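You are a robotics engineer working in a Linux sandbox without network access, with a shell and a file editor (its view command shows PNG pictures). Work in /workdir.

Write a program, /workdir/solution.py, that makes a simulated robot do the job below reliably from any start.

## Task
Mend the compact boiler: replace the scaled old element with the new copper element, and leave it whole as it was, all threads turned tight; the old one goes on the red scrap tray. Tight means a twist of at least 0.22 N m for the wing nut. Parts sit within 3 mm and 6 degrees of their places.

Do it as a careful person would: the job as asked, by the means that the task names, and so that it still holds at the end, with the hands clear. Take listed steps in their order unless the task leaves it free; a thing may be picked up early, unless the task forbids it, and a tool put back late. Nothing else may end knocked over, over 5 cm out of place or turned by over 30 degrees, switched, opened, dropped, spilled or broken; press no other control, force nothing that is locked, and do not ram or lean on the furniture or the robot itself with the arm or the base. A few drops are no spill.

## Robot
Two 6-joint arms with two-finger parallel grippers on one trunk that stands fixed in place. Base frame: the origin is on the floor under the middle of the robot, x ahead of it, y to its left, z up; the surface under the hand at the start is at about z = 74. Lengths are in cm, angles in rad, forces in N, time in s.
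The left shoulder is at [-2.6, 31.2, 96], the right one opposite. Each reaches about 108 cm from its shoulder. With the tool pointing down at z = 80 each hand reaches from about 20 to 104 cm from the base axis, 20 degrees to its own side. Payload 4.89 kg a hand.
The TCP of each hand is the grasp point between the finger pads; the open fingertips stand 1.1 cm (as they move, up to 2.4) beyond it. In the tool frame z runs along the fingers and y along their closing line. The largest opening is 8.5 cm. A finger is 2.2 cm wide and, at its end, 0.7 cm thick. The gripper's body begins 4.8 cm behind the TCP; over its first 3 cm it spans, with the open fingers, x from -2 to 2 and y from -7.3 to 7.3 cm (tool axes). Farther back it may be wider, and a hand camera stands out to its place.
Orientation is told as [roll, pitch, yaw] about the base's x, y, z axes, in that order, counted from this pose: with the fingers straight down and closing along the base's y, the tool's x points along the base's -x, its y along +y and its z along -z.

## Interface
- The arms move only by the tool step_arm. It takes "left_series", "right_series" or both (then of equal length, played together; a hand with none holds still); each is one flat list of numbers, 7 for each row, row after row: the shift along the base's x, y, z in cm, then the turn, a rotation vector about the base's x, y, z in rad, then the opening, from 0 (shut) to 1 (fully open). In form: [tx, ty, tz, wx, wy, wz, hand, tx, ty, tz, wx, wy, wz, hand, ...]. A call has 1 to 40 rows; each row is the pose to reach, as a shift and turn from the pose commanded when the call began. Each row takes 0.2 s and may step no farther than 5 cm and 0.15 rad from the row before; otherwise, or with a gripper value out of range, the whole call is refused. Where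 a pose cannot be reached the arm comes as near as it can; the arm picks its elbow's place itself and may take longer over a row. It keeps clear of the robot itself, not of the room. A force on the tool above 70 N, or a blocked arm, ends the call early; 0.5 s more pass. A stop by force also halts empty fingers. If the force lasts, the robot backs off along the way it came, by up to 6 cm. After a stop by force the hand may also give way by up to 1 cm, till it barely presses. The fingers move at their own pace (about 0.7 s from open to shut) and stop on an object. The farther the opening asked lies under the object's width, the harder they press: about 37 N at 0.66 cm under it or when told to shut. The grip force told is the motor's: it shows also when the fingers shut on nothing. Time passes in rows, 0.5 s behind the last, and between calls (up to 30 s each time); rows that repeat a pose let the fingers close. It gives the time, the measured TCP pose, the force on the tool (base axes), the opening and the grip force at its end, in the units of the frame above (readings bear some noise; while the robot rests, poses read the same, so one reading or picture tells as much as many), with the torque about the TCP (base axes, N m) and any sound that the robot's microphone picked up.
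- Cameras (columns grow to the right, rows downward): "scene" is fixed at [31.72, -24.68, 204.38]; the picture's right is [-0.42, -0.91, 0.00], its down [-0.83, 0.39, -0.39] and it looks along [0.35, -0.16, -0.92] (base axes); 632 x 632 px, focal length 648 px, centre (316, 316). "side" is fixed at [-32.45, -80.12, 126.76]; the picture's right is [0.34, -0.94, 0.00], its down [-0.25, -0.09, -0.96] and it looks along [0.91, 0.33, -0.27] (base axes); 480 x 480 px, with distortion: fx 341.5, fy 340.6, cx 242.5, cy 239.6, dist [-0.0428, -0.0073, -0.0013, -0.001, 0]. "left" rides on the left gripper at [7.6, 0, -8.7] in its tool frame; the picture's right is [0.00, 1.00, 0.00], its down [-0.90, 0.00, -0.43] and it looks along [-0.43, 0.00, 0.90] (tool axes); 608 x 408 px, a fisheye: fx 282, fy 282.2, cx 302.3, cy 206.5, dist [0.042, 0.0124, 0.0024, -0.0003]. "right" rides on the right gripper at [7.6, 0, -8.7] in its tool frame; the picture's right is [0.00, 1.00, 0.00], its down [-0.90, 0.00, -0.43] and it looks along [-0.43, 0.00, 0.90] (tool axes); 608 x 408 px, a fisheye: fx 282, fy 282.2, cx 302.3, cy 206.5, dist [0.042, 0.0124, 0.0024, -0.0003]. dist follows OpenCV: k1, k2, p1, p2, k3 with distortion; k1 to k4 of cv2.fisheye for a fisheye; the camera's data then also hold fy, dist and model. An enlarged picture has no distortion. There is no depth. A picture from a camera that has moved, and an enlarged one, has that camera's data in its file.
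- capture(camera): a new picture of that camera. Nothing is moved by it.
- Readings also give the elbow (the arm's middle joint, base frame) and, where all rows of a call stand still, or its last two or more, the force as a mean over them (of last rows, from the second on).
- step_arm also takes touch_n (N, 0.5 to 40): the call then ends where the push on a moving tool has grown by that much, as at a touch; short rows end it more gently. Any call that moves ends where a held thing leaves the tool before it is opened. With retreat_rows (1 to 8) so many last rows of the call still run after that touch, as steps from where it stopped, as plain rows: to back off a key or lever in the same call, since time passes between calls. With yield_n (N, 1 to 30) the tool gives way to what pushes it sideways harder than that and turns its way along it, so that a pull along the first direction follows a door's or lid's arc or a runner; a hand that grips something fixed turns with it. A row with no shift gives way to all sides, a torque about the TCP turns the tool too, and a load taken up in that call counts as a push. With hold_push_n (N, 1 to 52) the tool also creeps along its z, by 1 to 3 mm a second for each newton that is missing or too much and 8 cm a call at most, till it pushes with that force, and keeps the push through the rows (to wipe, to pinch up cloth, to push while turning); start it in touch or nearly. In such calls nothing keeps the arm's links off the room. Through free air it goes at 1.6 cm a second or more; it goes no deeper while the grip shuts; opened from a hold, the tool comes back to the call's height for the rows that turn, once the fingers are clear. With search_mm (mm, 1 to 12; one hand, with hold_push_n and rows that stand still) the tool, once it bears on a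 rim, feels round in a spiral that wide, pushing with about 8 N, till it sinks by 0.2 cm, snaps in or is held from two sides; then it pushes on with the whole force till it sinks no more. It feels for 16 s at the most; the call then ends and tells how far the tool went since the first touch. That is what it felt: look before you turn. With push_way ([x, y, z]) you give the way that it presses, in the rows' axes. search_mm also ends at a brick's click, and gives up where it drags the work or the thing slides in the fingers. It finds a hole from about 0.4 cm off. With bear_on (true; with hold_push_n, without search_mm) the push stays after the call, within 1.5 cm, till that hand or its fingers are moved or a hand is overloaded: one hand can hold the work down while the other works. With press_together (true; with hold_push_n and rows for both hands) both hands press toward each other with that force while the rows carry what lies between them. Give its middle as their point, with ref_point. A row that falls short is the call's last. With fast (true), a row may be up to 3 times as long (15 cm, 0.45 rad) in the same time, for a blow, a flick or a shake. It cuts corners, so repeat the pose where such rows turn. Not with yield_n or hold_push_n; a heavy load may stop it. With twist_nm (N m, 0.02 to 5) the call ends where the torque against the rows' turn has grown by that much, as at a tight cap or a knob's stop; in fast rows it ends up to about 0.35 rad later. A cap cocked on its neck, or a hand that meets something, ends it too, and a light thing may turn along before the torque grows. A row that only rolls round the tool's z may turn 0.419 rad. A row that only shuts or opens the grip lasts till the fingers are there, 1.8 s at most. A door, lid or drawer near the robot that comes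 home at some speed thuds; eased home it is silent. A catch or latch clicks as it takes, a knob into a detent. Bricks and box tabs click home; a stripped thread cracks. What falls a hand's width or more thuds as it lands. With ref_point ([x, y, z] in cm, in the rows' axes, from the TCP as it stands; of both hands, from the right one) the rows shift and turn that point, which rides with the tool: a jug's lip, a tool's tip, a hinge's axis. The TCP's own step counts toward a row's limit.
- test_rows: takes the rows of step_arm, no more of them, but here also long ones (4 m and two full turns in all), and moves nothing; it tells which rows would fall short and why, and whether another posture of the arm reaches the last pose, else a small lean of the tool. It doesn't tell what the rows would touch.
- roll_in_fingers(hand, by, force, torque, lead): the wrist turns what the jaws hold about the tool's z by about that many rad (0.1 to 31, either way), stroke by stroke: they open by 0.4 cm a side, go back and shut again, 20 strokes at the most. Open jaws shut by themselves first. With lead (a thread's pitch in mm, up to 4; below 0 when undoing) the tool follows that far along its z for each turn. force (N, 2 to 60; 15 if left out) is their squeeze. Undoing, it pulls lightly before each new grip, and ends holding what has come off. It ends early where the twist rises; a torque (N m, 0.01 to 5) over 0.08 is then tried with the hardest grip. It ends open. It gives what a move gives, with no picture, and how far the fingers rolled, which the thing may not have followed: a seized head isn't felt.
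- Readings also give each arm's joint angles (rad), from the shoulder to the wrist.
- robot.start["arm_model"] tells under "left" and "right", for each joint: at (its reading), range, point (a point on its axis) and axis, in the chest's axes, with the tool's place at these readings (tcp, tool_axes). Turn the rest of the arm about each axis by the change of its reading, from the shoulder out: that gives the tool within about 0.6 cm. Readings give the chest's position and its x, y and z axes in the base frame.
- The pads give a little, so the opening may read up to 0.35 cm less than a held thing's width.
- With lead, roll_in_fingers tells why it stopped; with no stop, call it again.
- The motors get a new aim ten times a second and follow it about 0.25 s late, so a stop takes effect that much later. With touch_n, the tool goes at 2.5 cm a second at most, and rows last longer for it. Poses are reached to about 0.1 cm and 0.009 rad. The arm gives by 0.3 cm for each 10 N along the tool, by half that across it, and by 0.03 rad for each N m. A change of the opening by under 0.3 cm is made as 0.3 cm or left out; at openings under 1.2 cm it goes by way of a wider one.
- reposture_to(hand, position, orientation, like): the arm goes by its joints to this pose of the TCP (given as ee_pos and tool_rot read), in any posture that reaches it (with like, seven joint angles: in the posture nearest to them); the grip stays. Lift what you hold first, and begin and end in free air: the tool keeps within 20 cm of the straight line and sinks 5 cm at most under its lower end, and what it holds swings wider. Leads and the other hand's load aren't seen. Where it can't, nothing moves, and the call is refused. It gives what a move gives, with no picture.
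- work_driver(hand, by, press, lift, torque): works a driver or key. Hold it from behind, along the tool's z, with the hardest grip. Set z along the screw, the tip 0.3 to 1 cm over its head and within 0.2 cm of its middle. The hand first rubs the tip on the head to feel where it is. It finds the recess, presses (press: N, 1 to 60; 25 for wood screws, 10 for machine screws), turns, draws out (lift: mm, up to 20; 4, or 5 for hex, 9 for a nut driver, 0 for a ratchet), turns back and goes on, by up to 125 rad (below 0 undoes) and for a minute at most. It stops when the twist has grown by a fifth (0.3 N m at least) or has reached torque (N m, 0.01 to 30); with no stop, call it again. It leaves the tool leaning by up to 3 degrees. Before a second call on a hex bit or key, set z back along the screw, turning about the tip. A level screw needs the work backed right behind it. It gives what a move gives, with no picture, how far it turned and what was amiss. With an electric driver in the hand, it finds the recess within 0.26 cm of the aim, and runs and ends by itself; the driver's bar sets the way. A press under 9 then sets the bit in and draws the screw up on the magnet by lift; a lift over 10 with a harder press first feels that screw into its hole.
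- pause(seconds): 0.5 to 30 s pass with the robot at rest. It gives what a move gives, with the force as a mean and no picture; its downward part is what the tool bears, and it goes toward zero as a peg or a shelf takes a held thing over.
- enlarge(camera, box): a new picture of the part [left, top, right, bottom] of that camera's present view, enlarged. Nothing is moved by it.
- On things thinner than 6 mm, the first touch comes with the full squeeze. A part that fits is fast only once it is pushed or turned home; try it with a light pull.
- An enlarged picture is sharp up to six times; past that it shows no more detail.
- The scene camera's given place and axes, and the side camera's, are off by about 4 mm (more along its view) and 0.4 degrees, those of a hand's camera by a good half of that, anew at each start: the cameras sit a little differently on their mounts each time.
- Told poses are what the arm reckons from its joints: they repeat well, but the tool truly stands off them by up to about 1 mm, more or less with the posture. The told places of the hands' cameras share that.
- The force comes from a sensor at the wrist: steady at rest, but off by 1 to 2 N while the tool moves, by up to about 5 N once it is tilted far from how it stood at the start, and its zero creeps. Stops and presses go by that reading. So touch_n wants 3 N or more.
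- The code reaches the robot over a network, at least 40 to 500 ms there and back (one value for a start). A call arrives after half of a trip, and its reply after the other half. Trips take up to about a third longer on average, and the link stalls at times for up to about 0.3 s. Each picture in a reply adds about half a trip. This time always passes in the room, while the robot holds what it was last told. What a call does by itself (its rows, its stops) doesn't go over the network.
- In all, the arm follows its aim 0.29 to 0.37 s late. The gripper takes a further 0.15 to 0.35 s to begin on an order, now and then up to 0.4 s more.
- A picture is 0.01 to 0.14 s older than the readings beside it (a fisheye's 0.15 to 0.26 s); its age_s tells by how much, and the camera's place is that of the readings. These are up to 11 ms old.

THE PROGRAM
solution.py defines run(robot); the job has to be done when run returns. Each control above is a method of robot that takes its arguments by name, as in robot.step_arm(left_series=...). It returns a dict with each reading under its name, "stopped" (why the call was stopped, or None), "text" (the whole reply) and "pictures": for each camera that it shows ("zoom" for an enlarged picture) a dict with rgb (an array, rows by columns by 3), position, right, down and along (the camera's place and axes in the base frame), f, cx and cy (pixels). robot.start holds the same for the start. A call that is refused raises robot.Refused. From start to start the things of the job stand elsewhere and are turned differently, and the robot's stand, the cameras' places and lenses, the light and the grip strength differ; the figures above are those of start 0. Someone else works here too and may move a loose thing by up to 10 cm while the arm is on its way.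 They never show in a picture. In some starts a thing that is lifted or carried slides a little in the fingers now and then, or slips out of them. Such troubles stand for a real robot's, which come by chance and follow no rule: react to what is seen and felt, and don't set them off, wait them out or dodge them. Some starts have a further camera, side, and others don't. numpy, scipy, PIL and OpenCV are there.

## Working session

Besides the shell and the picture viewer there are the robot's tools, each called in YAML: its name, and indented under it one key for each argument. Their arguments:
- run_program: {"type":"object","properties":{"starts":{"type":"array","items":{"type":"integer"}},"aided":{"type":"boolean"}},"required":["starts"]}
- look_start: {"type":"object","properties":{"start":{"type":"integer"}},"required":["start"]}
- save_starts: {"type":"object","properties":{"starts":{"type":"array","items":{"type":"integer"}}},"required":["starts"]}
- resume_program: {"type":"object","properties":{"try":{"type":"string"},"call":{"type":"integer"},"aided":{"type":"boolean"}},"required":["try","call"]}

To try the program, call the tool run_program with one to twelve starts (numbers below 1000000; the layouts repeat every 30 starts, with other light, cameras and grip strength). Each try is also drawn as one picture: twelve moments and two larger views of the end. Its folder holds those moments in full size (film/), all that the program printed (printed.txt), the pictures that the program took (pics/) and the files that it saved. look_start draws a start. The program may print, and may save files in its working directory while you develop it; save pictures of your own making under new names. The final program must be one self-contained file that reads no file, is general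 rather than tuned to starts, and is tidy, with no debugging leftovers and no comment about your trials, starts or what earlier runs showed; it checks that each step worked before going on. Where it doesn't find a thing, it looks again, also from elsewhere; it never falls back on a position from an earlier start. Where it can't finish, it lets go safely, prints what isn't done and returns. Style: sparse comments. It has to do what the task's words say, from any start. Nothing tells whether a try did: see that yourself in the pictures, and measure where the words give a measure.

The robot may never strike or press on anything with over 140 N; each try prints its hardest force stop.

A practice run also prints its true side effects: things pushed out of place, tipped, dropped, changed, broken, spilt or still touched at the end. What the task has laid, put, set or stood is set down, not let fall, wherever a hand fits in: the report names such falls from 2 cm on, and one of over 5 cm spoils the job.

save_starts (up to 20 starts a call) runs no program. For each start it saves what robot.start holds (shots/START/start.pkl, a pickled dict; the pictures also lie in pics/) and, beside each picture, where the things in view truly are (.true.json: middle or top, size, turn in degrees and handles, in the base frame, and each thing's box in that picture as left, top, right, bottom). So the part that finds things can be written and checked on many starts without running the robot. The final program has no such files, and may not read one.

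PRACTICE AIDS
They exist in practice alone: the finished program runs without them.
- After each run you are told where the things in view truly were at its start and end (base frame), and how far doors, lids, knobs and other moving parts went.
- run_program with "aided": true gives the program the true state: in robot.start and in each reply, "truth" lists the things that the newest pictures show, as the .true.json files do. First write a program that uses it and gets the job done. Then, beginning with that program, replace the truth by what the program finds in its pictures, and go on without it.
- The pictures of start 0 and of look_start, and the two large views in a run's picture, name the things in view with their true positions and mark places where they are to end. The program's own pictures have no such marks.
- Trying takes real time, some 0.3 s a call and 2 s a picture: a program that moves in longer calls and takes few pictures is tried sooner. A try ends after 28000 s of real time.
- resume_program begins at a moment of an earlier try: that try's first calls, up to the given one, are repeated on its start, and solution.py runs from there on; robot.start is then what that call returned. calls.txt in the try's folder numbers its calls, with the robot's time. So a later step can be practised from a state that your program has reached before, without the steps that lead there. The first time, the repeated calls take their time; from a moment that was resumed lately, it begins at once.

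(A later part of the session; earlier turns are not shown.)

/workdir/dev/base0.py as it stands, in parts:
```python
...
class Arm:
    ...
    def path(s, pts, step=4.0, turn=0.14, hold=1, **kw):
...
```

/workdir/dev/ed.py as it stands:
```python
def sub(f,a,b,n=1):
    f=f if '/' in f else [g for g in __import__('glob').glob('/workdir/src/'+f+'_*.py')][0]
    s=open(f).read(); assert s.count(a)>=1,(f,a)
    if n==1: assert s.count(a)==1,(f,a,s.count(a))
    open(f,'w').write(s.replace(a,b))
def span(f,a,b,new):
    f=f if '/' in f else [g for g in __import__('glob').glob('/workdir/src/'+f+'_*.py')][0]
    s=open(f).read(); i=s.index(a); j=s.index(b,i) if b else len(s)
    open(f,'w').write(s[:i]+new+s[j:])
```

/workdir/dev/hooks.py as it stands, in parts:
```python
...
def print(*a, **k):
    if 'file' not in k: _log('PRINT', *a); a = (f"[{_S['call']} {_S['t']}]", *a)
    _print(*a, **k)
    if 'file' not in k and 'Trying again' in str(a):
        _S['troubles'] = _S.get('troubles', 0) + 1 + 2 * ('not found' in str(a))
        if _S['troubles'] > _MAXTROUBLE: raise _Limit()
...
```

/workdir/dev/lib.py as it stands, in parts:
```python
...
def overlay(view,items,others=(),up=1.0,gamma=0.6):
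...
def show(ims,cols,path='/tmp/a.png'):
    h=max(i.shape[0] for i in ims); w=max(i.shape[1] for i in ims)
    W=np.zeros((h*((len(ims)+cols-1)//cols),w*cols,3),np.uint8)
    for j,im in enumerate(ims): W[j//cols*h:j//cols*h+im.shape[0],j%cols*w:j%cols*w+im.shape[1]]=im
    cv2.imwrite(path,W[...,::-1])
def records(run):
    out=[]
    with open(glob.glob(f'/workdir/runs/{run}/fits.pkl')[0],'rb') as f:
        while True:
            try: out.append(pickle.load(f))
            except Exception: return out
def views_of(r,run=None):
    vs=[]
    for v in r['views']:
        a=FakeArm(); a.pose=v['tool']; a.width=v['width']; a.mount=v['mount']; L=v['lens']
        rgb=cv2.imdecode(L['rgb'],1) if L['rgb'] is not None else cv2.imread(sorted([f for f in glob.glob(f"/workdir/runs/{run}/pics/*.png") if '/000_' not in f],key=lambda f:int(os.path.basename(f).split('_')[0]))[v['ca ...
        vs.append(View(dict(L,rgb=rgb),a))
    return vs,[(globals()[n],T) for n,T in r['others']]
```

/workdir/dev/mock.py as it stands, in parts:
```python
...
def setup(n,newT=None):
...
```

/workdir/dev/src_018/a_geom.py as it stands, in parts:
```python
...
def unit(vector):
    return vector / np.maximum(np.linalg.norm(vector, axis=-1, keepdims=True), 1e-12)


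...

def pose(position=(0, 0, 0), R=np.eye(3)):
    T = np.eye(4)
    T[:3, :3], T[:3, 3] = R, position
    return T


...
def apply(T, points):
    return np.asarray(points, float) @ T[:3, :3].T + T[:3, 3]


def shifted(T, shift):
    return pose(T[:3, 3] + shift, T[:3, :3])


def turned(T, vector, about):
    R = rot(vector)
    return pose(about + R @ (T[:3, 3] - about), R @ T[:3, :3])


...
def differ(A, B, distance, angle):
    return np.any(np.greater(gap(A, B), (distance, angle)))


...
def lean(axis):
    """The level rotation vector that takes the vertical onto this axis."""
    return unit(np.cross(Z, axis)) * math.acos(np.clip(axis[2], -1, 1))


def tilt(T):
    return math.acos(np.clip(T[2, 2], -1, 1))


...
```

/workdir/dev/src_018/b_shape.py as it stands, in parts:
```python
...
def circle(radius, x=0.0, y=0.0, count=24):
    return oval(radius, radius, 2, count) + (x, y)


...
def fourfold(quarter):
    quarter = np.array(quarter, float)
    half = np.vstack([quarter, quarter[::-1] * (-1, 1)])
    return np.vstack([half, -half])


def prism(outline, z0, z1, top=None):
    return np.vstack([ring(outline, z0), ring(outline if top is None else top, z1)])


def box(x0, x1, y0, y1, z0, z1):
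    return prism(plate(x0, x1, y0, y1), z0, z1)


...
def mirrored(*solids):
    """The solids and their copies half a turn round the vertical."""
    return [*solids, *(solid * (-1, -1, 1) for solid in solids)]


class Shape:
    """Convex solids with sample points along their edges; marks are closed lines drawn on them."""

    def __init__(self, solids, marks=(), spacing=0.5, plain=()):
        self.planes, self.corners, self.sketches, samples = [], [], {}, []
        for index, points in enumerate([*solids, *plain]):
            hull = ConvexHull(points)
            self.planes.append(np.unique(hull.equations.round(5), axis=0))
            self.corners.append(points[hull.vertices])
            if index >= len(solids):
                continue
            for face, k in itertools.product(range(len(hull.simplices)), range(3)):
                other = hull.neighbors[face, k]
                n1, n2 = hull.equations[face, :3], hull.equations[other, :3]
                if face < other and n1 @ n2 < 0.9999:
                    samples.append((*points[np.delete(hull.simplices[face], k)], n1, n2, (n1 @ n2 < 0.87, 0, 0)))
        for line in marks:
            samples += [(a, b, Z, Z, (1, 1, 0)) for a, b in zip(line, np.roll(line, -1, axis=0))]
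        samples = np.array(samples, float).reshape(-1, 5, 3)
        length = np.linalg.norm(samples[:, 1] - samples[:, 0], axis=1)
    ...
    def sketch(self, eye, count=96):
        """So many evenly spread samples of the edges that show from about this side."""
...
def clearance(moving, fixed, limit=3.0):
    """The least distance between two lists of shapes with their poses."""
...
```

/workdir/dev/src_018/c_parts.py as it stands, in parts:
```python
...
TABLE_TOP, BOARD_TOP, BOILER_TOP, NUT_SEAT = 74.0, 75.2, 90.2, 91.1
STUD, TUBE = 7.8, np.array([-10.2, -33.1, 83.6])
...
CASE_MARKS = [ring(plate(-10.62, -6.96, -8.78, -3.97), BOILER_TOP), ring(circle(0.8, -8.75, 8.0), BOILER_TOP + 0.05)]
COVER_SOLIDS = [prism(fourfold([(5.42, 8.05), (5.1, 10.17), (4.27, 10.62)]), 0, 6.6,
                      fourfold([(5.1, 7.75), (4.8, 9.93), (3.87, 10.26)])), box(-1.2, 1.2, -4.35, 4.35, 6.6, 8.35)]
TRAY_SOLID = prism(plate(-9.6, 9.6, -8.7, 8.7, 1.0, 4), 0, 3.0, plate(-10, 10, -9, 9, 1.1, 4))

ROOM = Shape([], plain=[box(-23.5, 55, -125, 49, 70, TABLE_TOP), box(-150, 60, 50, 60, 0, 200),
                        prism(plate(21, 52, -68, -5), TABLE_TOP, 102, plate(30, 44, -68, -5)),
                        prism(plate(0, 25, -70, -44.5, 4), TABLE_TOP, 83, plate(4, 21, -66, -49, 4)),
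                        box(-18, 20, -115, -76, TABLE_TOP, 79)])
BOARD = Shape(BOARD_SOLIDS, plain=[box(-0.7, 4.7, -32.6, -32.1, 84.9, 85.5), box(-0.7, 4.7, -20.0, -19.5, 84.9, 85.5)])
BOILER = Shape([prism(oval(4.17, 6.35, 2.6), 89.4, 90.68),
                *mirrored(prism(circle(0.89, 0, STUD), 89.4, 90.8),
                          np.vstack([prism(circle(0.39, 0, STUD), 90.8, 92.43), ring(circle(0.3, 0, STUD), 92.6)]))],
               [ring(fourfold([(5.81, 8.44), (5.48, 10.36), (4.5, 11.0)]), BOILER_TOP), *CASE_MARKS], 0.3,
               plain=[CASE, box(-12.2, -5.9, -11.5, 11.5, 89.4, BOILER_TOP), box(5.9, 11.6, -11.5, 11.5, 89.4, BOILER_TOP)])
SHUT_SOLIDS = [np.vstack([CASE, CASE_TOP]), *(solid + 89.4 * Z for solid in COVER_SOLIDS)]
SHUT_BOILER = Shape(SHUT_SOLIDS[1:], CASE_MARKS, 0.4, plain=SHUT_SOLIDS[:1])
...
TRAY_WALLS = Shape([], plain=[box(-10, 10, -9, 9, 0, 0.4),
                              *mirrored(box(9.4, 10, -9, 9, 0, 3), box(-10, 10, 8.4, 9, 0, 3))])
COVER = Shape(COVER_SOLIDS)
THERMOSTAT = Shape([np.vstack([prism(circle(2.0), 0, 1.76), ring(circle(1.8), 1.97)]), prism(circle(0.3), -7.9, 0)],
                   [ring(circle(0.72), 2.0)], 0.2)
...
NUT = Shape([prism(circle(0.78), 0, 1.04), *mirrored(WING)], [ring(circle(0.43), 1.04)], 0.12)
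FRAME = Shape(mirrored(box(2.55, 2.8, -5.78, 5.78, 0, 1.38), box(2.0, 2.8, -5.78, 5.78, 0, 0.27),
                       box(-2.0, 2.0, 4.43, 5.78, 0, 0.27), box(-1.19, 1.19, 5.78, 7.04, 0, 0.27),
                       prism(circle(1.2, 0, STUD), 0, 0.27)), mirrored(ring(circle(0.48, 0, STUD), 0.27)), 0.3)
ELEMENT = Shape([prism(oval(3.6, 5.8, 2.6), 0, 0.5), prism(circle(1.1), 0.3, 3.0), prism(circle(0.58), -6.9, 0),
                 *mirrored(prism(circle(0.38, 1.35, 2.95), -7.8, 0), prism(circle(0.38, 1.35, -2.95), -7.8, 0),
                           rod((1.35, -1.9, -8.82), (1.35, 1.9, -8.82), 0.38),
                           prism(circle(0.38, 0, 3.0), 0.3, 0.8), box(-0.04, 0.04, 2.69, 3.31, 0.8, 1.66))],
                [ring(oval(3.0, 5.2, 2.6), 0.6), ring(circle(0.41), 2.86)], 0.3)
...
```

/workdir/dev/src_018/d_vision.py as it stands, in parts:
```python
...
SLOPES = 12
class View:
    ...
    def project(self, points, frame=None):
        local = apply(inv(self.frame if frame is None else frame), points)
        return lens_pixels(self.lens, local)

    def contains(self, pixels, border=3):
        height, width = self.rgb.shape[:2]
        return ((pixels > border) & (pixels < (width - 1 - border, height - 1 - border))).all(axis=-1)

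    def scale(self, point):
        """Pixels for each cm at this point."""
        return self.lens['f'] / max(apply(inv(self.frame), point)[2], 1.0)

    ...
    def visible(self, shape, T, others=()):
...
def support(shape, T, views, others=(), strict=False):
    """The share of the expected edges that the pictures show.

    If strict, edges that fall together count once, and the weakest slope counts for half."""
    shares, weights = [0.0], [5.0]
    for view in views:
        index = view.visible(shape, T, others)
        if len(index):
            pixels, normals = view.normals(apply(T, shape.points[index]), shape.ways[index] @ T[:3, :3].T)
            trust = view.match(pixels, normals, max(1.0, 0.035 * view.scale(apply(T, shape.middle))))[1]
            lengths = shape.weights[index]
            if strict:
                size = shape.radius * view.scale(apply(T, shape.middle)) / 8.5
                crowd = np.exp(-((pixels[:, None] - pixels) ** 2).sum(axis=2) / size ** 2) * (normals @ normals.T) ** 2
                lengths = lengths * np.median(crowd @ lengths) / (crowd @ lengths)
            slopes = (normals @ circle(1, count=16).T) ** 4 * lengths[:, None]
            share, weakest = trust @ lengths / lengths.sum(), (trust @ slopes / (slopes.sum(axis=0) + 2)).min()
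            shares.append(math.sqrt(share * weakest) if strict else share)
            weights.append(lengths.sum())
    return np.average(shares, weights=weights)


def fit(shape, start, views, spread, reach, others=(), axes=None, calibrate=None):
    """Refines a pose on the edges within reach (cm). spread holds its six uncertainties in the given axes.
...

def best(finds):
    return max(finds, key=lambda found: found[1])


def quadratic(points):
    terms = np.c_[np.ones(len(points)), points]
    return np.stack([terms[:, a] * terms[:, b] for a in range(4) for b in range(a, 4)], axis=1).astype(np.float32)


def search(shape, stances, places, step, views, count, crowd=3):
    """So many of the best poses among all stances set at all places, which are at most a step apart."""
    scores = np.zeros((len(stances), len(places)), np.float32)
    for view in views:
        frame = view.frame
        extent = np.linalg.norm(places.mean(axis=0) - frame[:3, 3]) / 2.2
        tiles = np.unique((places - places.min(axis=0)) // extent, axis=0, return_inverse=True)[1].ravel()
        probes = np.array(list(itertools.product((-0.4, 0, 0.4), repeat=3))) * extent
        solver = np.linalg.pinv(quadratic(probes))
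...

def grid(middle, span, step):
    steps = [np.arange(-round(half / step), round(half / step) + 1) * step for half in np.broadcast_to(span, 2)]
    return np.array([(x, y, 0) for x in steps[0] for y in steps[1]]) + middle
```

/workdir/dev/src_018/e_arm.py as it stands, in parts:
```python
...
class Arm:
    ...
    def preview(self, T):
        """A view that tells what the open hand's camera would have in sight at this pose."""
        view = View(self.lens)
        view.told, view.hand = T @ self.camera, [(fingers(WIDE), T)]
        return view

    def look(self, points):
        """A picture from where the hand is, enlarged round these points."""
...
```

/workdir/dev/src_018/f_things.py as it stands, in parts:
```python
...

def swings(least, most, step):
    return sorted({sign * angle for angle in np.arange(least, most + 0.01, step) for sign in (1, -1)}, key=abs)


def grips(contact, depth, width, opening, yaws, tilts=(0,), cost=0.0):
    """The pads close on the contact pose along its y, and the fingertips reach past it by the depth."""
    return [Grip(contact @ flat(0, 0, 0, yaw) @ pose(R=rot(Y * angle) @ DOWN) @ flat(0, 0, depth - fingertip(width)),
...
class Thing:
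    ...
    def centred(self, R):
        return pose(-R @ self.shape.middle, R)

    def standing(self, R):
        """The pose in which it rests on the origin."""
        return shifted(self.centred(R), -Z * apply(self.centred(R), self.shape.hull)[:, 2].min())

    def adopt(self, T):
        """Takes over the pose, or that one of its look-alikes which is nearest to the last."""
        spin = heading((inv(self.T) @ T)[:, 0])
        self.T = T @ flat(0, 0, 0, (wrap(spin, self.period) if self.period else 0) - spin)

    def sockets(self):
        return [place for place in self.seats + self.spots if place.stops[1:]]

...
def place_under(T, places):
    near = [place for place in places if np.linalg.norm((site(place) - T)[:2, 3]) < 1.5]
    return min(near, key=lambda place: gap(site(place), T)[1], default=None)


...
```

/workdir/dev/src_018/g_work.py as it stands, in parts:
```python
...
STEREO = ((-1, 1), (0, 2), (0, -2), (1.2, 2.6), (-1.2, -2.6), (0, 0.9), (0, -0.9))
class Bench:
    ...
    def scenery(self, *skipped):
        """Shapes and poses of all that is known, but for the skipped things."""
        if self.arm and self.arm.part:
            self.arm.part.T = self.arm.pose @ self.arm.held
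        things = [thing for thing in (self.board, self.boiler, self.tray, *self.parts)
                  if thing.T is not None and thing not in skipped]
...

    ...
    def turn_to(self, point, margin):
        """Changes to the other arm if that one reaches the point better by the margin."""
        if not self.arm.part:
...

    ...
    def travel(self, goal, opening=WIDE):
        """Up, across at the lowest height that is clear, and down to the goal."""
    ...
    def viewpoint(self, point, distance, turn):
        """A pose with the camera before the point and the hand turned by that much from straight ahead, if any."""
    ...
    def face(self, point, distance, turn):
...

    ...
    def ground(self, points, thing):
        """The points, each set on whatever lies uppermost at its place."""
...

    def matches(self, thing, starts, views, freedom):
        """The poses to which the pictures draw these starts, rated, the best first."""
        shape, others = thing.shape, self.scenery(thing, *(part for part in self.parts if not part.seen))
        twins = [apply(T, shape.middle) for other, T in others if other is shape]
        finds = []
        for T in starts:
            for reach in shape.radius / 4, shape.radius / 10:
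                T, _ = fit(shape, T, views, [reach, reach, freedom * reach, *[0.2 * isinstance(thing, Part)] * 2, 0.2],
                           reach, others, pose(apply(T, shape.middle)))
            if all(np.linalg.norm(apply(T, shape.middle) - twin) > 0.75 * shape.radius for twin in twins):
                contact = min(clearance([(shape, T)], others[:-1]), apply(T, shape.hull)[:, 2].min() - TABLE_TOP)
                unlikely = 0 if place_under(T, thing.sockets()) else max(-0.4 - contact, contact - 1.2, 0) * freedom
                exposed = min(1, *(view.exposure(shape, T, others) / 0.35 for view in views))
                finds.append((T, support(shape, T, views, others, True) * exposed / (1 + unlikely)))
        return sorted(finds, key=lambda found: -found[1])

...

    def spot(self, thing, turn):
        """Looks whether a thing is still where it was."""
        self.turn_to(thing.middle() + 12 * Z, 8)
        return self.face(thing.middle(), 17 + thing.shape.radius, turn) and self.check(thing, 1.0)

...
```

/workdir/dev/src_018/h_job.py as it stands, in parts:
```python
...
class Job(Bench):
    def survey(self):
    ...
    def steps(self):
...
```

```bash
cd /workdir && cat dev/lib.py dev/t_scan.py dev/ed.py
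```

```text
import glob,os,pickle
import numpy as np
np.set_printoptions(precision=3, suppress=True, linewidth=170)
for _f in sorted(glob.glob('/workdir/src/[a-z]_*.py')):
    exec(compile(open(_f).read(),_f,'exec'),globals())
class FakeArm:
    def __init__(s): s.mount=np.zeros(6); s.width=8.5; s.pose=np.eye(4); s.part=None
def load(run,arm=None,widths={}):
    out=[]
    for i,s in enumerate(pickle.load(open(f'/workdir/runs/{run}/shots.pkl','rb'))):
        if arm: arm.pose=pose(s['p'],s['R']); arm.width=widths.get(i,8.5)
        v=View(s['pic'],arm); v.tag=s['tag']; v.truth=s.get('truth'); v.tool=pose(s['p'],s['R']); out.append(v)
    return out
def overlay(view,items,others=(),up=1.0,gamma=0.6):
    im=(255*(view.rgb/255.)**gamma).astype(np.uint8)
    im=cv2.resize(im,None,fx=up,fy=up,interpolation=cv2.INTER_CUBIC)
    for k,(shape,T) in enumerate(items):
        idx=view.visible(shape,T,[o for j,o in enumerate(items) if j!=k]+list(others))
        if not len(idx): continue
        px,n=view.normals(apply(T,shape.points[idx]),shape.ways[idx]@T[:3,:3].T)
        tr=view.match(px,n,max(1,0.035*view.scale(apply(T,shape.middle))))[1]
        for p,nn,t in zip(px,n,tr):
            p=(p+.5)*up-.5; d=np.array([nn[1],-nn[0]])*2
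            cv2.line(im,tuple(((p-d)*16).astype(int).tolist()),tuple(((p+d)*16).astype(int).tolist()),(0,255,0) if t>0.4 else (255,0,255),1,cv2.LINE_AA,4)
    return im
def show(ims,cols,path='/tmp/a.png'):
    h=max(i.shape[0] for i in ims); w=max(i.shape[1] for i in ims)
    W=np.zeros((h*((len(ims)+cols-1)//cols),w*cols,3),np.uint8)
    for j,im in enumerate(ims): W[j//cols*h:j//cols*h+im.shape[0],j%cols*w:j%cols*w+im.shape[1]]=im
    cv2.imwrite(path,W[...,::-1])
def records(run):
    out=[]
    with open(glob.glob(f'/workdir/runs/{run}/fits.pkl')[0],'rb') as f:
        while True:
            try: out.append(pickle.load(f))
            except Exception: return out
def views_of(r,run=None):
    vs=[]
    for v in r['views']:
        a=FakeArm(); a.pose=v['tool']; a.width=v['width']; a.mount=v['mount']; L=v['lens']
        rgb=cv2.imdecode(L['rgb'],1) if L['rgb'] is not None else cv2.imread(sorted([f for f in glob.glob(f"/workdir/runs/{run}/pics/*.png") if '/000_' not in f],key=lambda f:int(os.path.basename(f).split('_')[0]))[v['call']])[...,::-1]
        vs.append(View(dict(L,rgb=rgb),a))
    return vs,[(globals()[n],T) for n,T in r['others']]
"""re-runs the scan search on recorded views; dumps candidates with labels"""
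import sys,time; sys.path.insert(0,'dev')
import lib; from lib import *
S,F=lib.search,lib.fit
import mock
j,B=mock.setup(0); j.survey(); lib.search,lib.fit=S,F
NAMES={'cover':'service cover','thermostat':'stem thermostat','left wing nut':'wing nut','right wing nut':'wing nut','clamp frame':'clamp frame','old element':'scaled old element','new element':'new copper element','scrap tray':'scrap tray'}
out=[]
for run in sys.argv[2:]:
    for r in records(run):
        if r['kind']!='scan' or (run[:3]=='017' and r['call']>380) or (run=='016_start7' and r['call']>172) or (run=='016_start13' and r['call']>420) or (run[:3]=='014' and r['call']>260): continue
        thing=[p for p in (*j.parts,j.tray) if p.name==r['name']][0]; shape=thing.shape; step=shape.radius/11
        vs,oth=views_of(r,run); v=vs[0]; j.scenery=lambda *a:[o for o in oth if len(a)<7 or o[0] in(BOARD,BOILER,TRAY_WALLS,ROOM)]
        mid=apply(v.frame,Z*33); starts=[]
        for att,size,c in (thing.usual,max(step/2.5,.2),9),(thing.attitudes,step,21):
            starts+=search(shape,[thing.standing(R_) for R_ in att],j.ground(grid(mid,10+shape.radius,size),thing),step,vs,c)
        tr=[t for t in r['truth'] if t['name']==NAMES[r['name']] and 'centre' in t]
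        c=[]
        for T,s in Bench.matches(j,thing,starts,vs,0.5):
            d=min([(np.linalg.norm(apply(T,shape.middle)-t['centre']),abs(math.degrees(tilt(T))-t.get('tilt',0))) for t in tr],default=(99,0))
            c.append((T,s,'true' if d[0]<1 and d[1]<12 else 'near' if d[0]<0.5*shape.radius else 'false'))
        out.append((run,r,c))
pickle.dump(out,open(sys.argv[1],'wb'))
def sub(f,a,b,n=1):
    f=f if '/' in f else [g for g in __import__('glob').glob('/workdir/src/'+f+'_*.py')][0]
    s=open(f).read(); assert s.count(a)>=1,(f,a)
    if n==1: assert s.count(a)==1,(f,a,s.count(a))
    open(f,'w').write(s.replace(a,b))
def span(f,a,b,new):
    f=f if '/' in f else [g for g in __import__('glob').glob('/workdir/src/'+f+'_*.py')][0]
    s=open(f).read(); i=s.index(a); j=s.index(b,i) if b else len(s)
    open(f,'w').write(s[:i]+new+s[j:])
```

```bash
cd /workdir && cat > dev/see.py <<'E'
"""see.py run:call,call ..."""
import sys; sys.path.insert(0,'dev')
from lib import *
ims=[]
for a in sys.argv[1:]:
    run,calls=a.split(':'); calls=list(map(int,calls.split(',')))
    for r in records(run):
        if r['call'] in calls:
            vs,oth=views_of(r,run)
            for v in vs: ims.append(overlay(v,[(globals()[r['shape']],r['T'])],oth,up=520/v.rgb.shape[1],gamma=0.7))
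show(ims,3)
E
python dev/see.py 020_start90:55,59 020_start96:239,257 020_start93:131 020_start101:245,251
```

```text
(no output)
```

View /tmp/a.png

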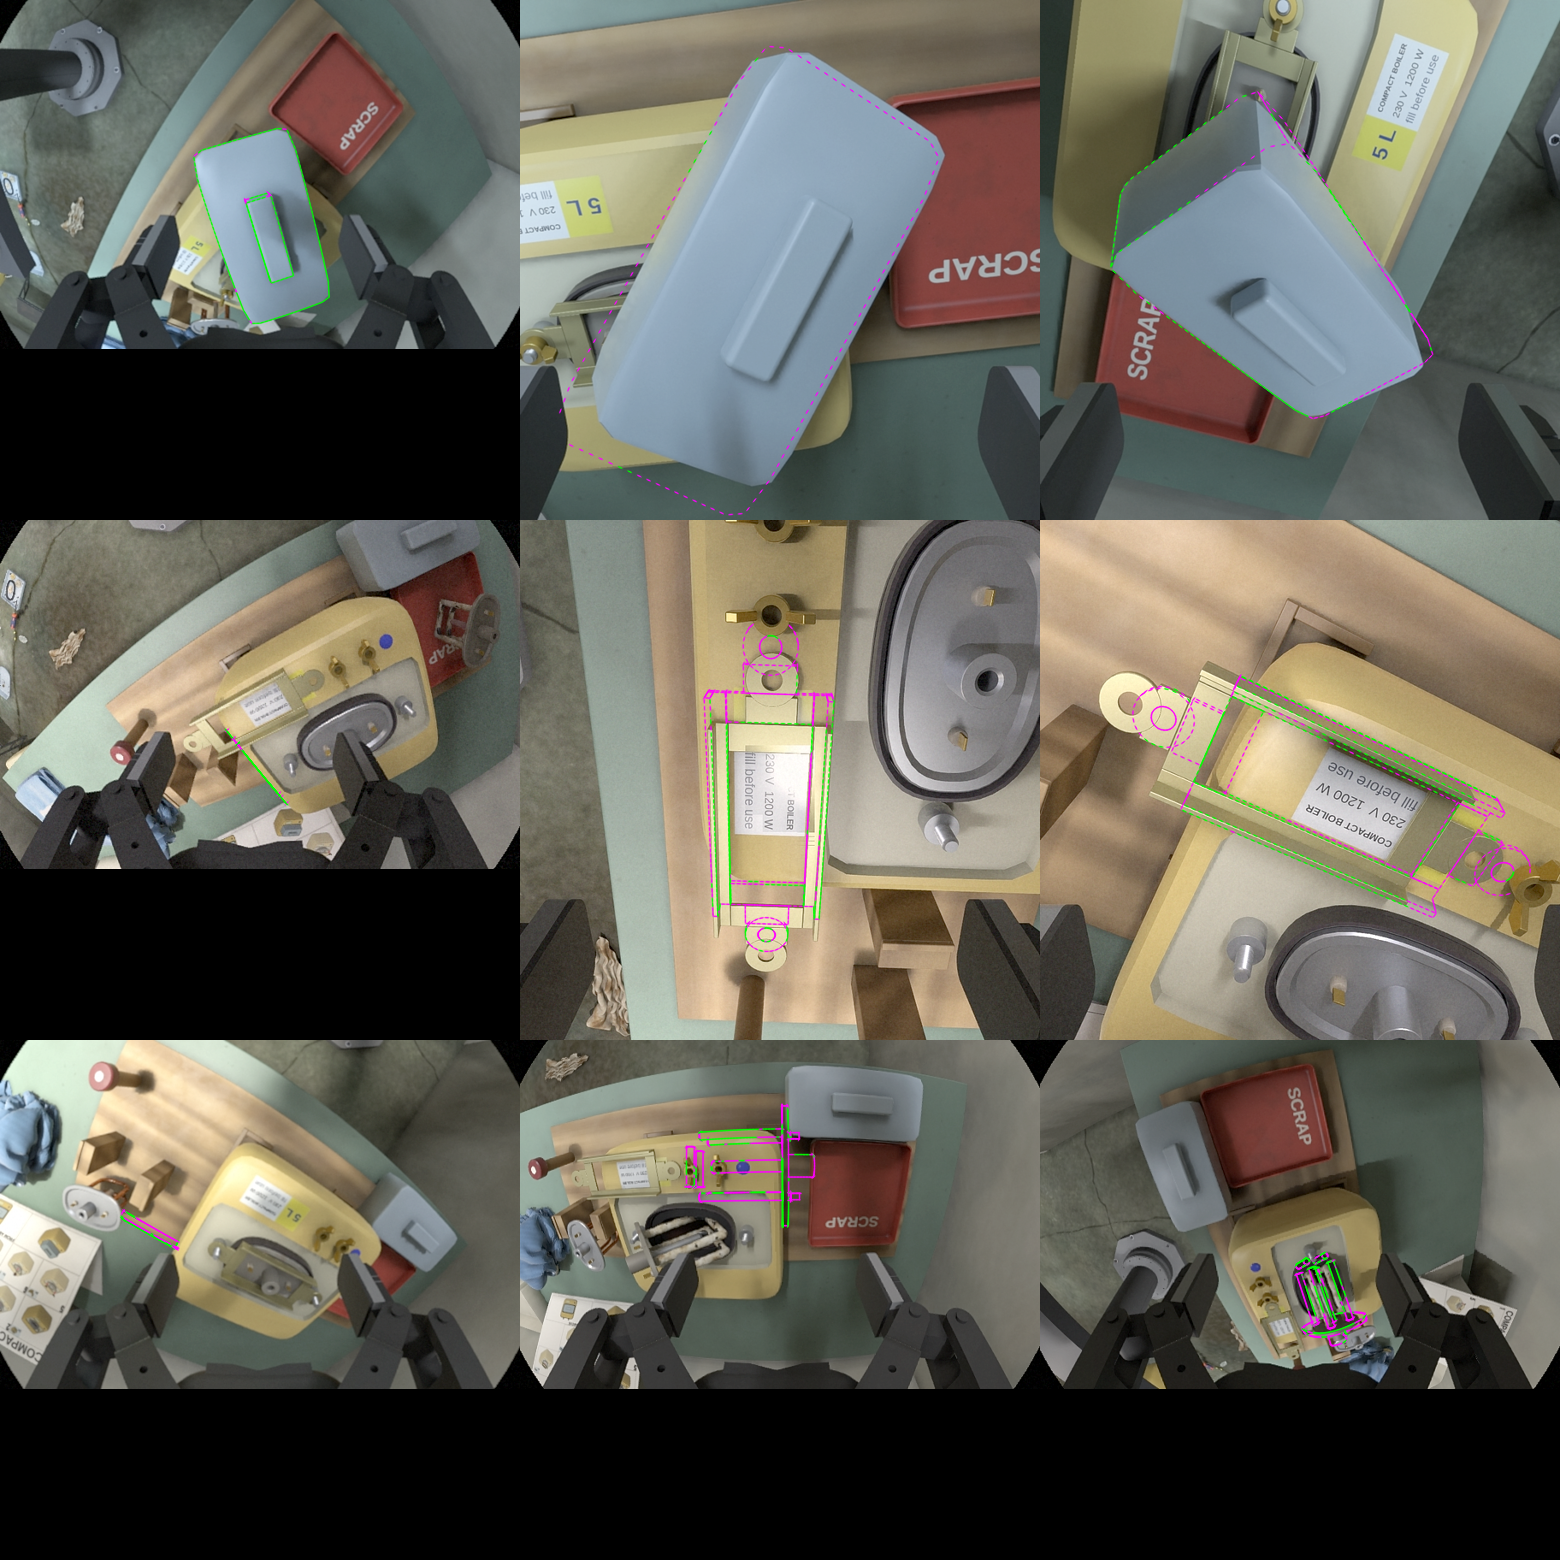

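```bash
cd /workdir && PYTHONPATH=dev python - <<'E'
from ed import *
# hollow shapes and a tolerance that goes with the model's fineness
sub('b','''    """Convex solids with sample points along their edges; marks are closed lines drawn on them."""

    def __init__(self, solids, marks=(), spacing=0.5, plain=()):
        self.planes, self.corners, self.sketches, samples = [], [], {}, []
        for index, points in enumerate([*solids, *plain]):
            hull = ConvexHull(points)
            self.planes.append(np.unique(hull.equations.round(5), axis=0))
            self.corners.append(points[hull.vertices])
            if index >= len(solids):
                continue
''','''    """Convex solids with sample points along their edges, true to within the tolerance.

    Marks are closed lines drawn on it. Plain solids have no edges, and outlines have nothing else."""

    def __init__(self, solids, marks=(), spacing=0.5, plain=(), outlines=(), tolerance=0.035):
        self.planes, self.corners, self.sketches, self.tolerance, samples = [], [], {}, tolerance, []
        for index, points in enumerate([*outlines, *solids, *plain], -len(outlines)):
            hull = ConvexHull(points)
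            if index >= 0:
                self.planes.append(np.unique(hull.equations.round(5), axis=0))
                self.corners.append(points[hull.vertices])
            if index >= len(solids):
                continue
''')
sub('c','COVER = Shape(COVER_SOLIDS)\n','''COVER_WALL = COVER_BODY[[0, 11, 12, 23]]
COVER = Shape([COVER_HANDLE], outlines=[COVER_BODY], tolerance=0.09,
              plain=[*mirrored(COVER_BODY[COVER_BODY[:, 1] > 0], np.vstack([COVER_WALL, COVER_WALL - 0.3 * X])),
                     prism(COVER_BODY[12:, :2], 6.3, 6.6)])
''')
span('c','COVER_SOLIDS = ','TRAY_SOLID =','''COVER_BODY = prism(fourfold([(5.42, 8.05), (5.1, 10.17), (4.27, 10.62)]), 0, 6.6,
                   fourfold([(5.1, 7.75), (4.8, 9.93), (3.87, 10.26)]))
COVER_HANDLE = box(-1.2, 1.2, -4.35, 4.35, 6.6, 8.35)
''')
sub('c','*(solid + 89.4 * Z for solid in COVER_SOLIDS)]','COVER_BODY + 89.4 * Z, COVER_HANDLE + 89.4 * Z]')
sub('d','0.035 * view.scale','shape.tolerance * view.scale')
span('d','def search(','def grid(','''def rater(shape, places, step, view, offset):
    """A function that rates a stance at each of these places, which lie close together as the view sees them."""
    frame, middle = view.frame, places.mean(axis=0)
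    probes = np.array(list(itertools.product((-0.4, 0, 0.4), repeat=3))) * (np.ptp(places, axis=0) + step)
    terms, solver = quadratic(places - middle), np.linalg.pinv(quadratic(probes))
    size = step * view.scale(middle + offset)
    level = int(np.clip(round(math.log2(max(size / 3, 1))), 0, 4))
    votes = view.votes(level, max(0.5, 0.3 * size / 2 ** level))

    def rate(stance):
        index = shape.sketch((frame[:3, 3] - middle - stance[:3, 3]) @ stance[:3, :3])
        points = apply(stance, shape.points[index]) + middle
        ahead = points + 0.02 * shape.ways[index] @ stance[:3, :3].T
        pixels = view.project(np.vstack([points + probes[:, None], ahead[None]]), frame) / 2 ** level
        along = unit(pixels[-1] - pixels[len(probes) // 2])
        layer = np.round(np.arctan2(-along[:, 0], along[:, 1]) / math.pi * SLOPES) % SLOPES
        pixels[..., 1] += layer * (len(votes) // SLOPES)
        spots = terms @ (solver @ pixels[:-1].reshape(len(probes), -1)).astype(np.float32)
        seen = np.vstack([cv2.remap(votes, batch, None, cv2.INTER_NEAREST)
                          for batch in np.array_split(spots.reshape(len(places), -1, 2), 1 + len(places) // 30000)])
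        slopes = np.float32(circle(1, count=8)[:4] @ along.T) ** 4
        shares = slopes / (slopes.sum(axis=1, keepdims=True) + 4) @ seen.T
        return shares.mean(axis=0) + shares.min(axis=0)

    return rate


def search(shape, stances, places, step, views, count, crowd=3):
    """So many of the best poses among all stances set at all places; no more than a crowd lie close together."""
    raters = []
    for view in views:
        extent = np.linalg.norm(places.mean(axis=0) - view.frame[:3, 3]) / 2.2
        tiles = np.unique((places - places.min(axis=0)) // extent, axis=0, return_inverse=True)[1].ravel()
        raters += [(members, rater(shape, places[members], step, view, apply(stances[0], shape.middle)))
                   for members in (np.flatnonzero(tiles == tile) for tile in range(tiles.max() + 1))]
    highest, choice = np.full(len(places), -np.inf), np.zeros(len(places), int)
    for row, stance in enumerate(stances):
        scores = np.zeros(len(places))
        for members, rate in raters:
            scores[members] += rate(stance)
        choice[scores > highest] = row
        highest = np.maximum(highest, scores)
    found = []
    for index in np.argsort(-highest)[:300 * count]:
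        T = shifted(stances[choice[index]], places[index])
        near = [other for other in found if np.linalg.norm(apply(T - other, shape.middle)) < 7 * step]
        if len(near) < crowd and all(differ(T, other, 2.5 * step, 0.4) for other in near):
            found.append(T)
        if len(found) == count:
            break
    return found


''')
sub('d','''    return np.array([(x, y, 0) for x in steps[0] for y in steps[1]]) + middle
''','''    return np.array([(x, y, 0) for x in steps[0] for y in steps[1]]) + middle


def stacked(places, span, step):
    return np.vstack([places + Z * height for height in swings(0, span, step)])
''')
E
python - <<'E'
import sys; sys.path.insert(0,'/workdir/dev')
from lib import *
print(COVER_WALL, len(COVER.planes), COVER.radius, len(COVER.probes))
for s in NUT,THERMOSTAT,FRAME,ELEMENT: print(s.radius)
E
```

```text
[[ 5.42  8.05  0.  ]
 [ 5.42 -8.05  0.  ]
 [ 5.1   7.75  6.6 ]
 [ 5.1  -7.75  6.6 ]] 6 12.632949972195727 244
2.2170159305600703
5.676083888135929
9.44094351216264
9.14971174908117
```

```bash
cd /workdir && PYTHONPATH=dev python - <<'E'
from ed import *
sub('f','''def swings(least, most, step):
    return sorted({sign * angle for angle in np.arange(least, most + 0.01, step) for sign in (1, -1)}, key=abs)


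''','')
sub('a','def pose(position','''def swings(least, most, step):
    """Values to both sides of zero, the smallest first."""
    return sorted({sign * size for size in np.arange(least, most + 0.01, step) for sign in (1, -1)}, key=abs)


def pose(position''')
sub('d','''def rater(shape, places, step, view, offset):''','''def rater(shape, places, step, view, ballot, offset):''')
sub('d','''    votes = view.votes(level, max(0.5, 0.3 * size / 2 ** level))

    def rate''','''    votes = ballot(level, max(0.5, round(1.5 * size / 2 ** level) / 5))

    def rate''')
sub('d','''        raters += [(members, rater(shape, places[members], step, view, apply(''','''        ballot = functools.cache(view.votes)
        raters += [(members, rater(shape, places[members], step, view, ballot, apply(''')
span('g','    def matches(','    def spot(','''    def matches(self, thing, starts, views):
        """The poses to which the pictures draw these starts, rated, the best first."""
        shape, others = thing.shape, self.scenery(thing, *(part for part in self.parts if not part.seen))
        twins, step = [apply(T, shape.middle) for other, T in others if other is shape], shape.radius / 30

        def rated(T, *reaches):
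            for reach in reaches:
                T, _ = fit(shape, T, views, [reach, reach, reach, *[0.2 * isinstance(thing, Part)] * 2, 0.2],
                           reach, others, pose(apply(T, shape.middle)))
            if any(np.linalg.norm(apply(T, shape.middle) - twin) < 0.6 * shape.radius for twin in twins):
                return T, 0.0
            contact = min(clearance([(shape, T)], others[:-1]), apply(T, shape.hull)[:, 2].min() - TABLE_TOP)
            sunk = thing in (self.old, self.new) and np.linalg.norm((T - self.boiler.T)[:2, 3]) < 8
            unlikely = 0 if sunk or place_under(T, thing.sockets()) else max(-0.4 - contact, contact - 1.2, 0)
            exposed = sorted(view.exposure(shape, T, others) for view in views)[-2:][0]
            return T, support(shape, T, views, others, True) * min(exposed / 0.35, 1) / (1 + unlikely)

        finds = ranked(rated(T, 7 * step, 3 * step) for T in starts)
        for T, _ in finds[:3]:
            places = stacked(grid(apply(T, shape.middle), 9 * step, step), 4 * step, step)
            finds += [rated(T, 2 * step) for T in search(shape, [thing.centred(T[:3, :3])], places, step, views, 2)]
        return ranked(finds)

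    def measure(self, thing, guess):
        """Looks closely from two sides, and takes over the thing's pose if it shows there."""
        shape, step = thing.shape, thing.shape.radius / 11
        middle = apply(guess, shape.middle)
        self.turn_to(middle + 12 * Z, 8)
        pairs = [[self.viewpoint(middle, 15 + 1.3 * shape.radius, turn) for turn in pair] for pair in STEREO]
        pairs = [pair for pair in pairs if all(T is not None for T in pair)]
        others = self.scenery(thing)

        def exposure(pair):
            return min(0.8, *(self.arm.preview(T).exposure(shape, guess, others) for T in pair))

        views = []
        for T in max(pairs, key=lambda pair: round(4 * exposure(pair)), default=()):
            self.travel(T)
            views.append(self.arm.look(middle + (shape.radius + 1.5) * np.vstack([np.eye(3), -np.eye(3)])))
        if not views:
            return False
        places = stacked(grid(middle, 5 * step, step), 5 * step, step)
        starts = search(shape, [thing.centred(R) for R in thing.attitudes], places, step, views, 12, 12)
        T, seen = self.matches(thing, [guess, *starts], views)[0]
        if seen > 0.9 * thing.least:
            T = turned(T, -lean(T[:3, 2]) * (tilt(T) < 0.04), T[:3, 3])
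            points = apply(T, shape.hull)
            height = (points - self.ground(points, thing))[:, 2].min()
            thing.adopt(shifted(T, -Z * height * (abs(height) < 0.25)))
            thing.seen = True
        return thing.seen

    def sift(self, thing, middle, views, guesses):
        """The best finds on the ground round about the middle."""
        shape, step = thing.shape, thing.shape.radius / 11
        coarse, fine = (self.ground(grid(middle, 11 + shape.radius, size), thing) for size in (step, max(step / 2, 0.2)))
        coarse = stacked(coarse, 6 * step, 2 * step)
        starts = [T for attitudes, places, count in ((thing.usual, stacked(fine, step, step), 12),
                                                     (thing.attitudes, coarse[coarse[:, 2] >= TABLE_TOP], 16))
                  for T in search(shape, [thing.standing(R) for R in attitudes], places, step, views, count, count / 4)]
        return self.matches(thing, [*guesses, *starts], views)

    def scan(self, thing, middle, guesses):
        """Searches round about the middle from three sides, and looks closer at the best finds."""
        radius = thing.shape.radius
        area = stacked(self.ground(grid(middle, 11 + radius, 1.0), thing), radius, radius)
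        centre = self.ground(grid(middle, 12, 1.0), thing).mean(axis=0)
        self.turn_to(centre + 12 * Z, 8)
        views = [self.arm.look(area) for turn in (-1.7, 0, 1.7) if self.face(centre + 3 * Z, 31, turn)]
        finds = [T for T, seen in views and self.sift(thing, middle, views, guesses) if seen > 0.7 * thing.least]
        elsewhere = [T for T in finds if np.linalg.norm(apply(T - finds[0], thing.shape.middle)) > radius]
        return any(self.measure(thing, T) for T in finds[:1] + elsewhere[:1])

''')
sub('d','''def best(finds):
    return max(finds, key=lambda found: found[1])
''','''def ranked(finds):
    return sorted(finds, key=lambda found: -found[1])


def best(finds):
    return ranked(finds)[0]
''')
E
cat > dev/t_sift.py <<'E'
"""joint search on recorded scan triples"""
import sys,time; sys.path.insert(0,'dev')
import lib; from lib import *
S,F=lib.search,lib.fit
import mock
j,B=mock.setup(0); j.survey(); lib.search,lib.fit=S,F
NAMES={'cover':'service cover','thermostat':'stem thermostat','left wing nut':'wing nut','right wing nut':'wing nut','clamp frame':'clamp frame','old element':'scaled old element','new element':'new copper element','scrap tray':'scrap tray'}
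def label(thing,T,tr):
    d=min([(np.linalg.norm(apply(T,thing.shape.middle)-t['centre']),abs(math.degrees(tilt(T))-t.get('tilt',0))) for t in tr],default=(99,0))
    return 'TRUE' if d[0]<0.7 and d[1]<10 else 'near' if d[0]<0.5*thing.shape.radius else 'false'
def prep(r,run):
    thing=[p for p in (*j.parts,j.tray) if p.name==r['name']][0]
    vs,oth=views_of(r,run); j.scenery=lambda *a:[o for o in oth if len(a)<7 or o[0] in(BOARD,BOILER,TRAY_WALLS,ROOM)]
    j.board.T=r['board']; j.boiler.T=[T for s,T in oth if s is BOILER][0]; j.tube.T=j.board.T@pose(TUBE)
    return thing,vs,[t for t in r['truth'] if t['name']==NAMES[r['name']] and 'centre' in t]
if __name__=='__main__':
  for a in sys.argv[2:]:
    run=a.split(':')[0]; R=records(run)
    if sys.argv[1]=='scan':
        rs=[r for r in R if r['kind']=='scan' and r['call']>=int(a.split(':')[1])][:3]; vs=[]; tr=[]
        for r in rs: thing,v,t=prep(r,run); vs+=v; tr+=t
        t0=time.time(); f=Bench.sift(j,thing,apply(vs[0].frame,Z*33),vs,[])
        print(a,thing.name,f'{time.time()-t0:.0f}s',' '.join(f'{s:.2f}{label(thing,T,tr)}' for T,s in f[:12]),'| false',max([0]+[round(s,2) for T,s in f if label(thing,T,tr)=='false']),flush=True)
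    else:
        n=0
        for r in R:
            if r['kind']!='measure': continue
            thing,vs,tr=prep(r,run); old=label(thing,r['T'],tr)
            if old=='false' and r['seen']<0.6*thing.least or n>=7: continue
            n+=1; sh=thing.shape; step=sh.radius/11; t0=time.time()
            st=search(sh,[thing.centred(R_) for R_ in thing.attitudes],stacked(grid(apply(r['start'],sh.middle),5*step,step),5*step,step),step,vs,12,12)
            f=Bench.matches(j,thing,[r['start'],*st],vs)
            print(run,r['call'],thing.name,f"{time.time()-t0:.0f}s old {r['seen']:.2f}{old} new {f[0][1]:.2f}{label(thing,f[0][0],tr)} next",max([0]+[round(s,2) for T,s in f if label(thing,T,tr)!='TRUE']),flush=True)
E
export OMP_NUM_THREADS=1; (timeout 560 python dev/t_sift.py scan 020_start93:131 020_start96:239 020_start98:150 020_start91:20 > /tmp/m1.txt 2>&1 &) ; timeout 560 python dev/t_sift.py scan 020_start101:245 020_start90:45 020_start100:72 020_start97:20 > /tmp/m2.txt 2>&1; sleep 15; cat /tmp/m1.txt /tmp/m2.txt
```

```text
020_start93:131 clamp frame 65s 0.48TRUE 0.48TRUE 0.48TRUE 0.19false 0.19false 0.19false 0.16false 0.13near 0.12false 0.12false 0.12false 0.11false | false 0.19
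020_start96:239 clamp frame 62s 0.45TRUE 0.45TRUE 0.45TRUE 0.45TRUE 0.45TRUE 0.23near 0.23near 0.22near 0.22near 0.20false 0.19near 0.16false | false 0.2
020_start101:245 old element 65s 0.49TRUE 0.49TRUE 0.49TRUE 0.25near 0.24near 0.23near 0.23near 0.23near 0.22false 0.21near 0.21near 0.18false | false 0.22
020_start90:45 cover 42s 0.29TRUE 0.29TRUE 0.29TRUE 0.29TRUE 0.29TRUE 0.29TRUE 0.29TRUE 0.29TRUE 0.29TRUE 0.23false 0.21false 0.20false | false 0.23
020_start100:72 thermostat 24s 0.27false 0.27false 0.27false 0.27false 0.24false 0.21false 0.21false 0.19false 0.18false 0.17false 0.17false 0.16false | false 0.27
020_start97:20 cover 41s 0.26false 0.25false 0.22false 0.21false 0.21false 0.21false 0.21false 0.19false 0.18false 0.17false 0.17false 0.17false | false 0.26
```

```bash
cd /workdir && export OMP_NUM_THREADS=1; tail -2 /tmp/m1.txt; (timeout 560 python dev/t_sift.py m 020_start90 020_start91 020_start99 020_start100 020_start96 > /tmp/m1.txt 2>&1 &) ; timeout 560 python dev/t_sift.py m 020_start95 020_start97 020_start102 020_start94 > /tmp/m2.txt 2>&1; sleep 75; cat /tmp/m1.txt /tmp/m2.txt | cut -c10-
```

```text
020_start96:239 clamp frame 62s 0.45TRUE 0.45TRUE 0.45TRUE 0.45TRUE 0.45TRUE 0.23near 0.23near 0.22near 0.22near 0.20false 0.19near 0.16false | false 0.2
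020_start98:150 clamp frame 63s 0.47TRUE 0.47TRUE 0.47TRUE 0.47TRUE 0.47TRUE 0.47TRUE 0.47TRUE 0.47TRUE 0.42near 0.31near 0.26near 0.15false | false 0.15
90 31 cover 8s old 0.39TRUE new 0.57TRUE next 0.46
90 49 cover 10s old 0.20false new 0.29false next 0.29
90 53 cover 7s old 0.22false new 0.30false next 0.3
90 59 cover 10s old 0.19near new 0.28TRUE next 0.25
90 63 cover 9s old 0.19false new 0.36false next 0.36
90 69 cover 9s old 0.19false new 0.29false next 0.29
90 79 cover 5s old 0.19false new 0.29false next 0.29
91 33 cover 5s old 0.17false new 0.25false next 0.25
91 37 cover 5s old 0.24false new 0.30false next 0.3
91 53 cover 5s old 0.42false new 0.49false next 0.49
91 67 cover 5s old 0.43false new 0.49false next 0.49
91 81 cover 5s old 0.28false new 0.35false next 0.35
99 33 cover 5s old 0.41TRUE new 0.54TRUE next 0.45
99 54 new element 10s old 0.54TRUE new 0.54TRUE next 0.2
99 167 old element 10s old 0.33TRUE new 0.30TRUE next 0.27
99 174 old element 9s old 0.34TRUE new 0.40TRUE next 0.14
99 181 old element 9s old 0.34TRUE new 0.40TRUE next 0.18
99 188 old element 9s old 0.36TRUE new 0.41TRUE next 0.13
99 195 old element 9s old 0.34TRUE new 0.41TRUE next 0.17
100 33 cover 5s old 0.55TRUE new 0.63TRUE next 0.25
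100 61 new element 9s old 0.54TRUE new 0.54TRUE next 0.18
96 36 new element 9s old 0.59TRUE new 0.59TRUE next 0.22
96 135 clamp frame 8s old 0.46TRUE new 0.46TRUE next 0.18
96 170 clamp frame 9s old 0.58TRUE new 0.58TRUE next 0.49
96 257 clamp frame 7s old 0.28near new 0.60TRUE next 0.28
96 362 clamp frame 9s old 0.15near new 0.29near next 0.29
96 372 clamp frame 8s old 0.21false new 0.17false next 0.17
96 384 clamp frame 6s old 0.25false new 0.14false next 0.14
95 33 cover 8s old 0.28false new 0.38false next 0.38
95 42 cover 7s old 0.40false new 0.48false next 0.48
95 51 cover 10s old 0.27false new 0.36false next 0.36
95 60 cover 7s old 0.24false new 0.34false next 0.34
95 72 cover 9s old 0.23false new 0.35false next 0.35
95 76 cover 8s old 0.18false new 0.33false next 0.33
95 82 cover 6s old 0.18false new 0.21false next 0.21
97 39 cover 5s old 0.21false new 0.28false next 0.28
97 43 cover 5s old 0.19false new 0.28false next 0.28
97 49 cover 5s old 0.21false new 0.32false next 0.32
97 53 cover 5s old 0.42false new 0.57false next 0.57
97 60 cover 5s old 0.38false new 0.52false next 0.52
97 67 cover 4s old 0.40false new 0.51false next 0.51
97 74 cover 4s old 0.40false new 0.51false next 0.51
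102 50 cover 5s old 0.17false new 0.37false next 0.37
102 63 cover 5s old 0.27false new 0.30false next 0.3
102 72 cover 5s old 0.29false new 0.35false next 0.35
102 84 cover 5s old 0.28false new 0.25false next 0.25
102 98 cover 5s old 0.24false new 0.31false next 0.31
102 108 cover 5s old 0.17false new 0.33false next 0.33
102 112 cover 5s old 0.18false new 0.25false next 0.25
94 36 new element 10s old 0.26near new 0.45TRUE next 0.26
94 42 new element 9s old 0.46TRUE new 0.46TRUE next 0.22
94 141 clamp frame 9s old 0.51TRUE new 0.51TRUE next 0.25
94 192 new element 9s old 0.51TRUE new 0.51TRUE next 0.23
94 300 right wing nut 5s old 0.60TRUE new 0.59TRUE next 0.48
94 382 thermostat 4s old 0.44TRUE new 0.44TRUE next 0.29
```

```bash
cd /workdir && cat > /tmp/t.py <<'E'
import sys; sys.path.insert(0,'dev')
from lib import *
def hues(v,shape,T,others):
    pts=shape.points[v.visible(shape,T,others)]
    px=v.project(apply(T,shape.middle+0.7*(pts-shape.middle))).round().astype(int)
    px=px[v.contains(px)]
    c=np.log(cv2.blur(v.rgb,(5,5))[px[:,1],px[:,0]]+14.)
    return c-c.mean(axis=1,keepdims=True)
for d in sorted(glob.glob('runs/0[12][890]_*')):
    run=d[5:]; out=[]; tint=None; fal=[]
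    for r in records(run):
        if r['name']!='cover' or r['kind']=='check_grip': continue
        vs,oth=views_of(r,run); h=np.vstack([hues(v,COVER,r['T'],oth) for v in vs])
        if not len(h): continue
        if tint is None: tint=np.median(h,axis=0)
        tr=[t for t in r['truth'] if t['name']=='service cover' and 'centre' in t]
        e=np.linalg.norm(apply(r['T'],COVER.middle)-tr[0]['centre']) if tr else 99
        dd=np.linalg.norm(h-tint,axis=1); s=np.exp(-(dd/0.2)**4).mean()
        if e<3: out.append(f'{s:.2f}')
        elif e>8: fal.append(round(s,2))
    print(run,tint.round(2),' '.join(out),'false',sorted(fal)[::-1][:5])
E
python /tmp/t.py 2>&1 | sed 's/np.float64//g'
```

```text
Traceback (most recent call last):
  File "/tmp/t.py", line 11, in <module>
    for r in records(run):
             ~~~~~~~^^^^^
  File "/workdir/dev/lib.py", line 33, in records
    with open(glob.glob(f'/workdir/runs/{run}/fits.pkl')[0],'rb') as f:
              ~~~~~~~~~~~~~~~~~~~~~~~~~~~~~~~~~~~~~~~~~~^^^
IndexError: list index out of range
```

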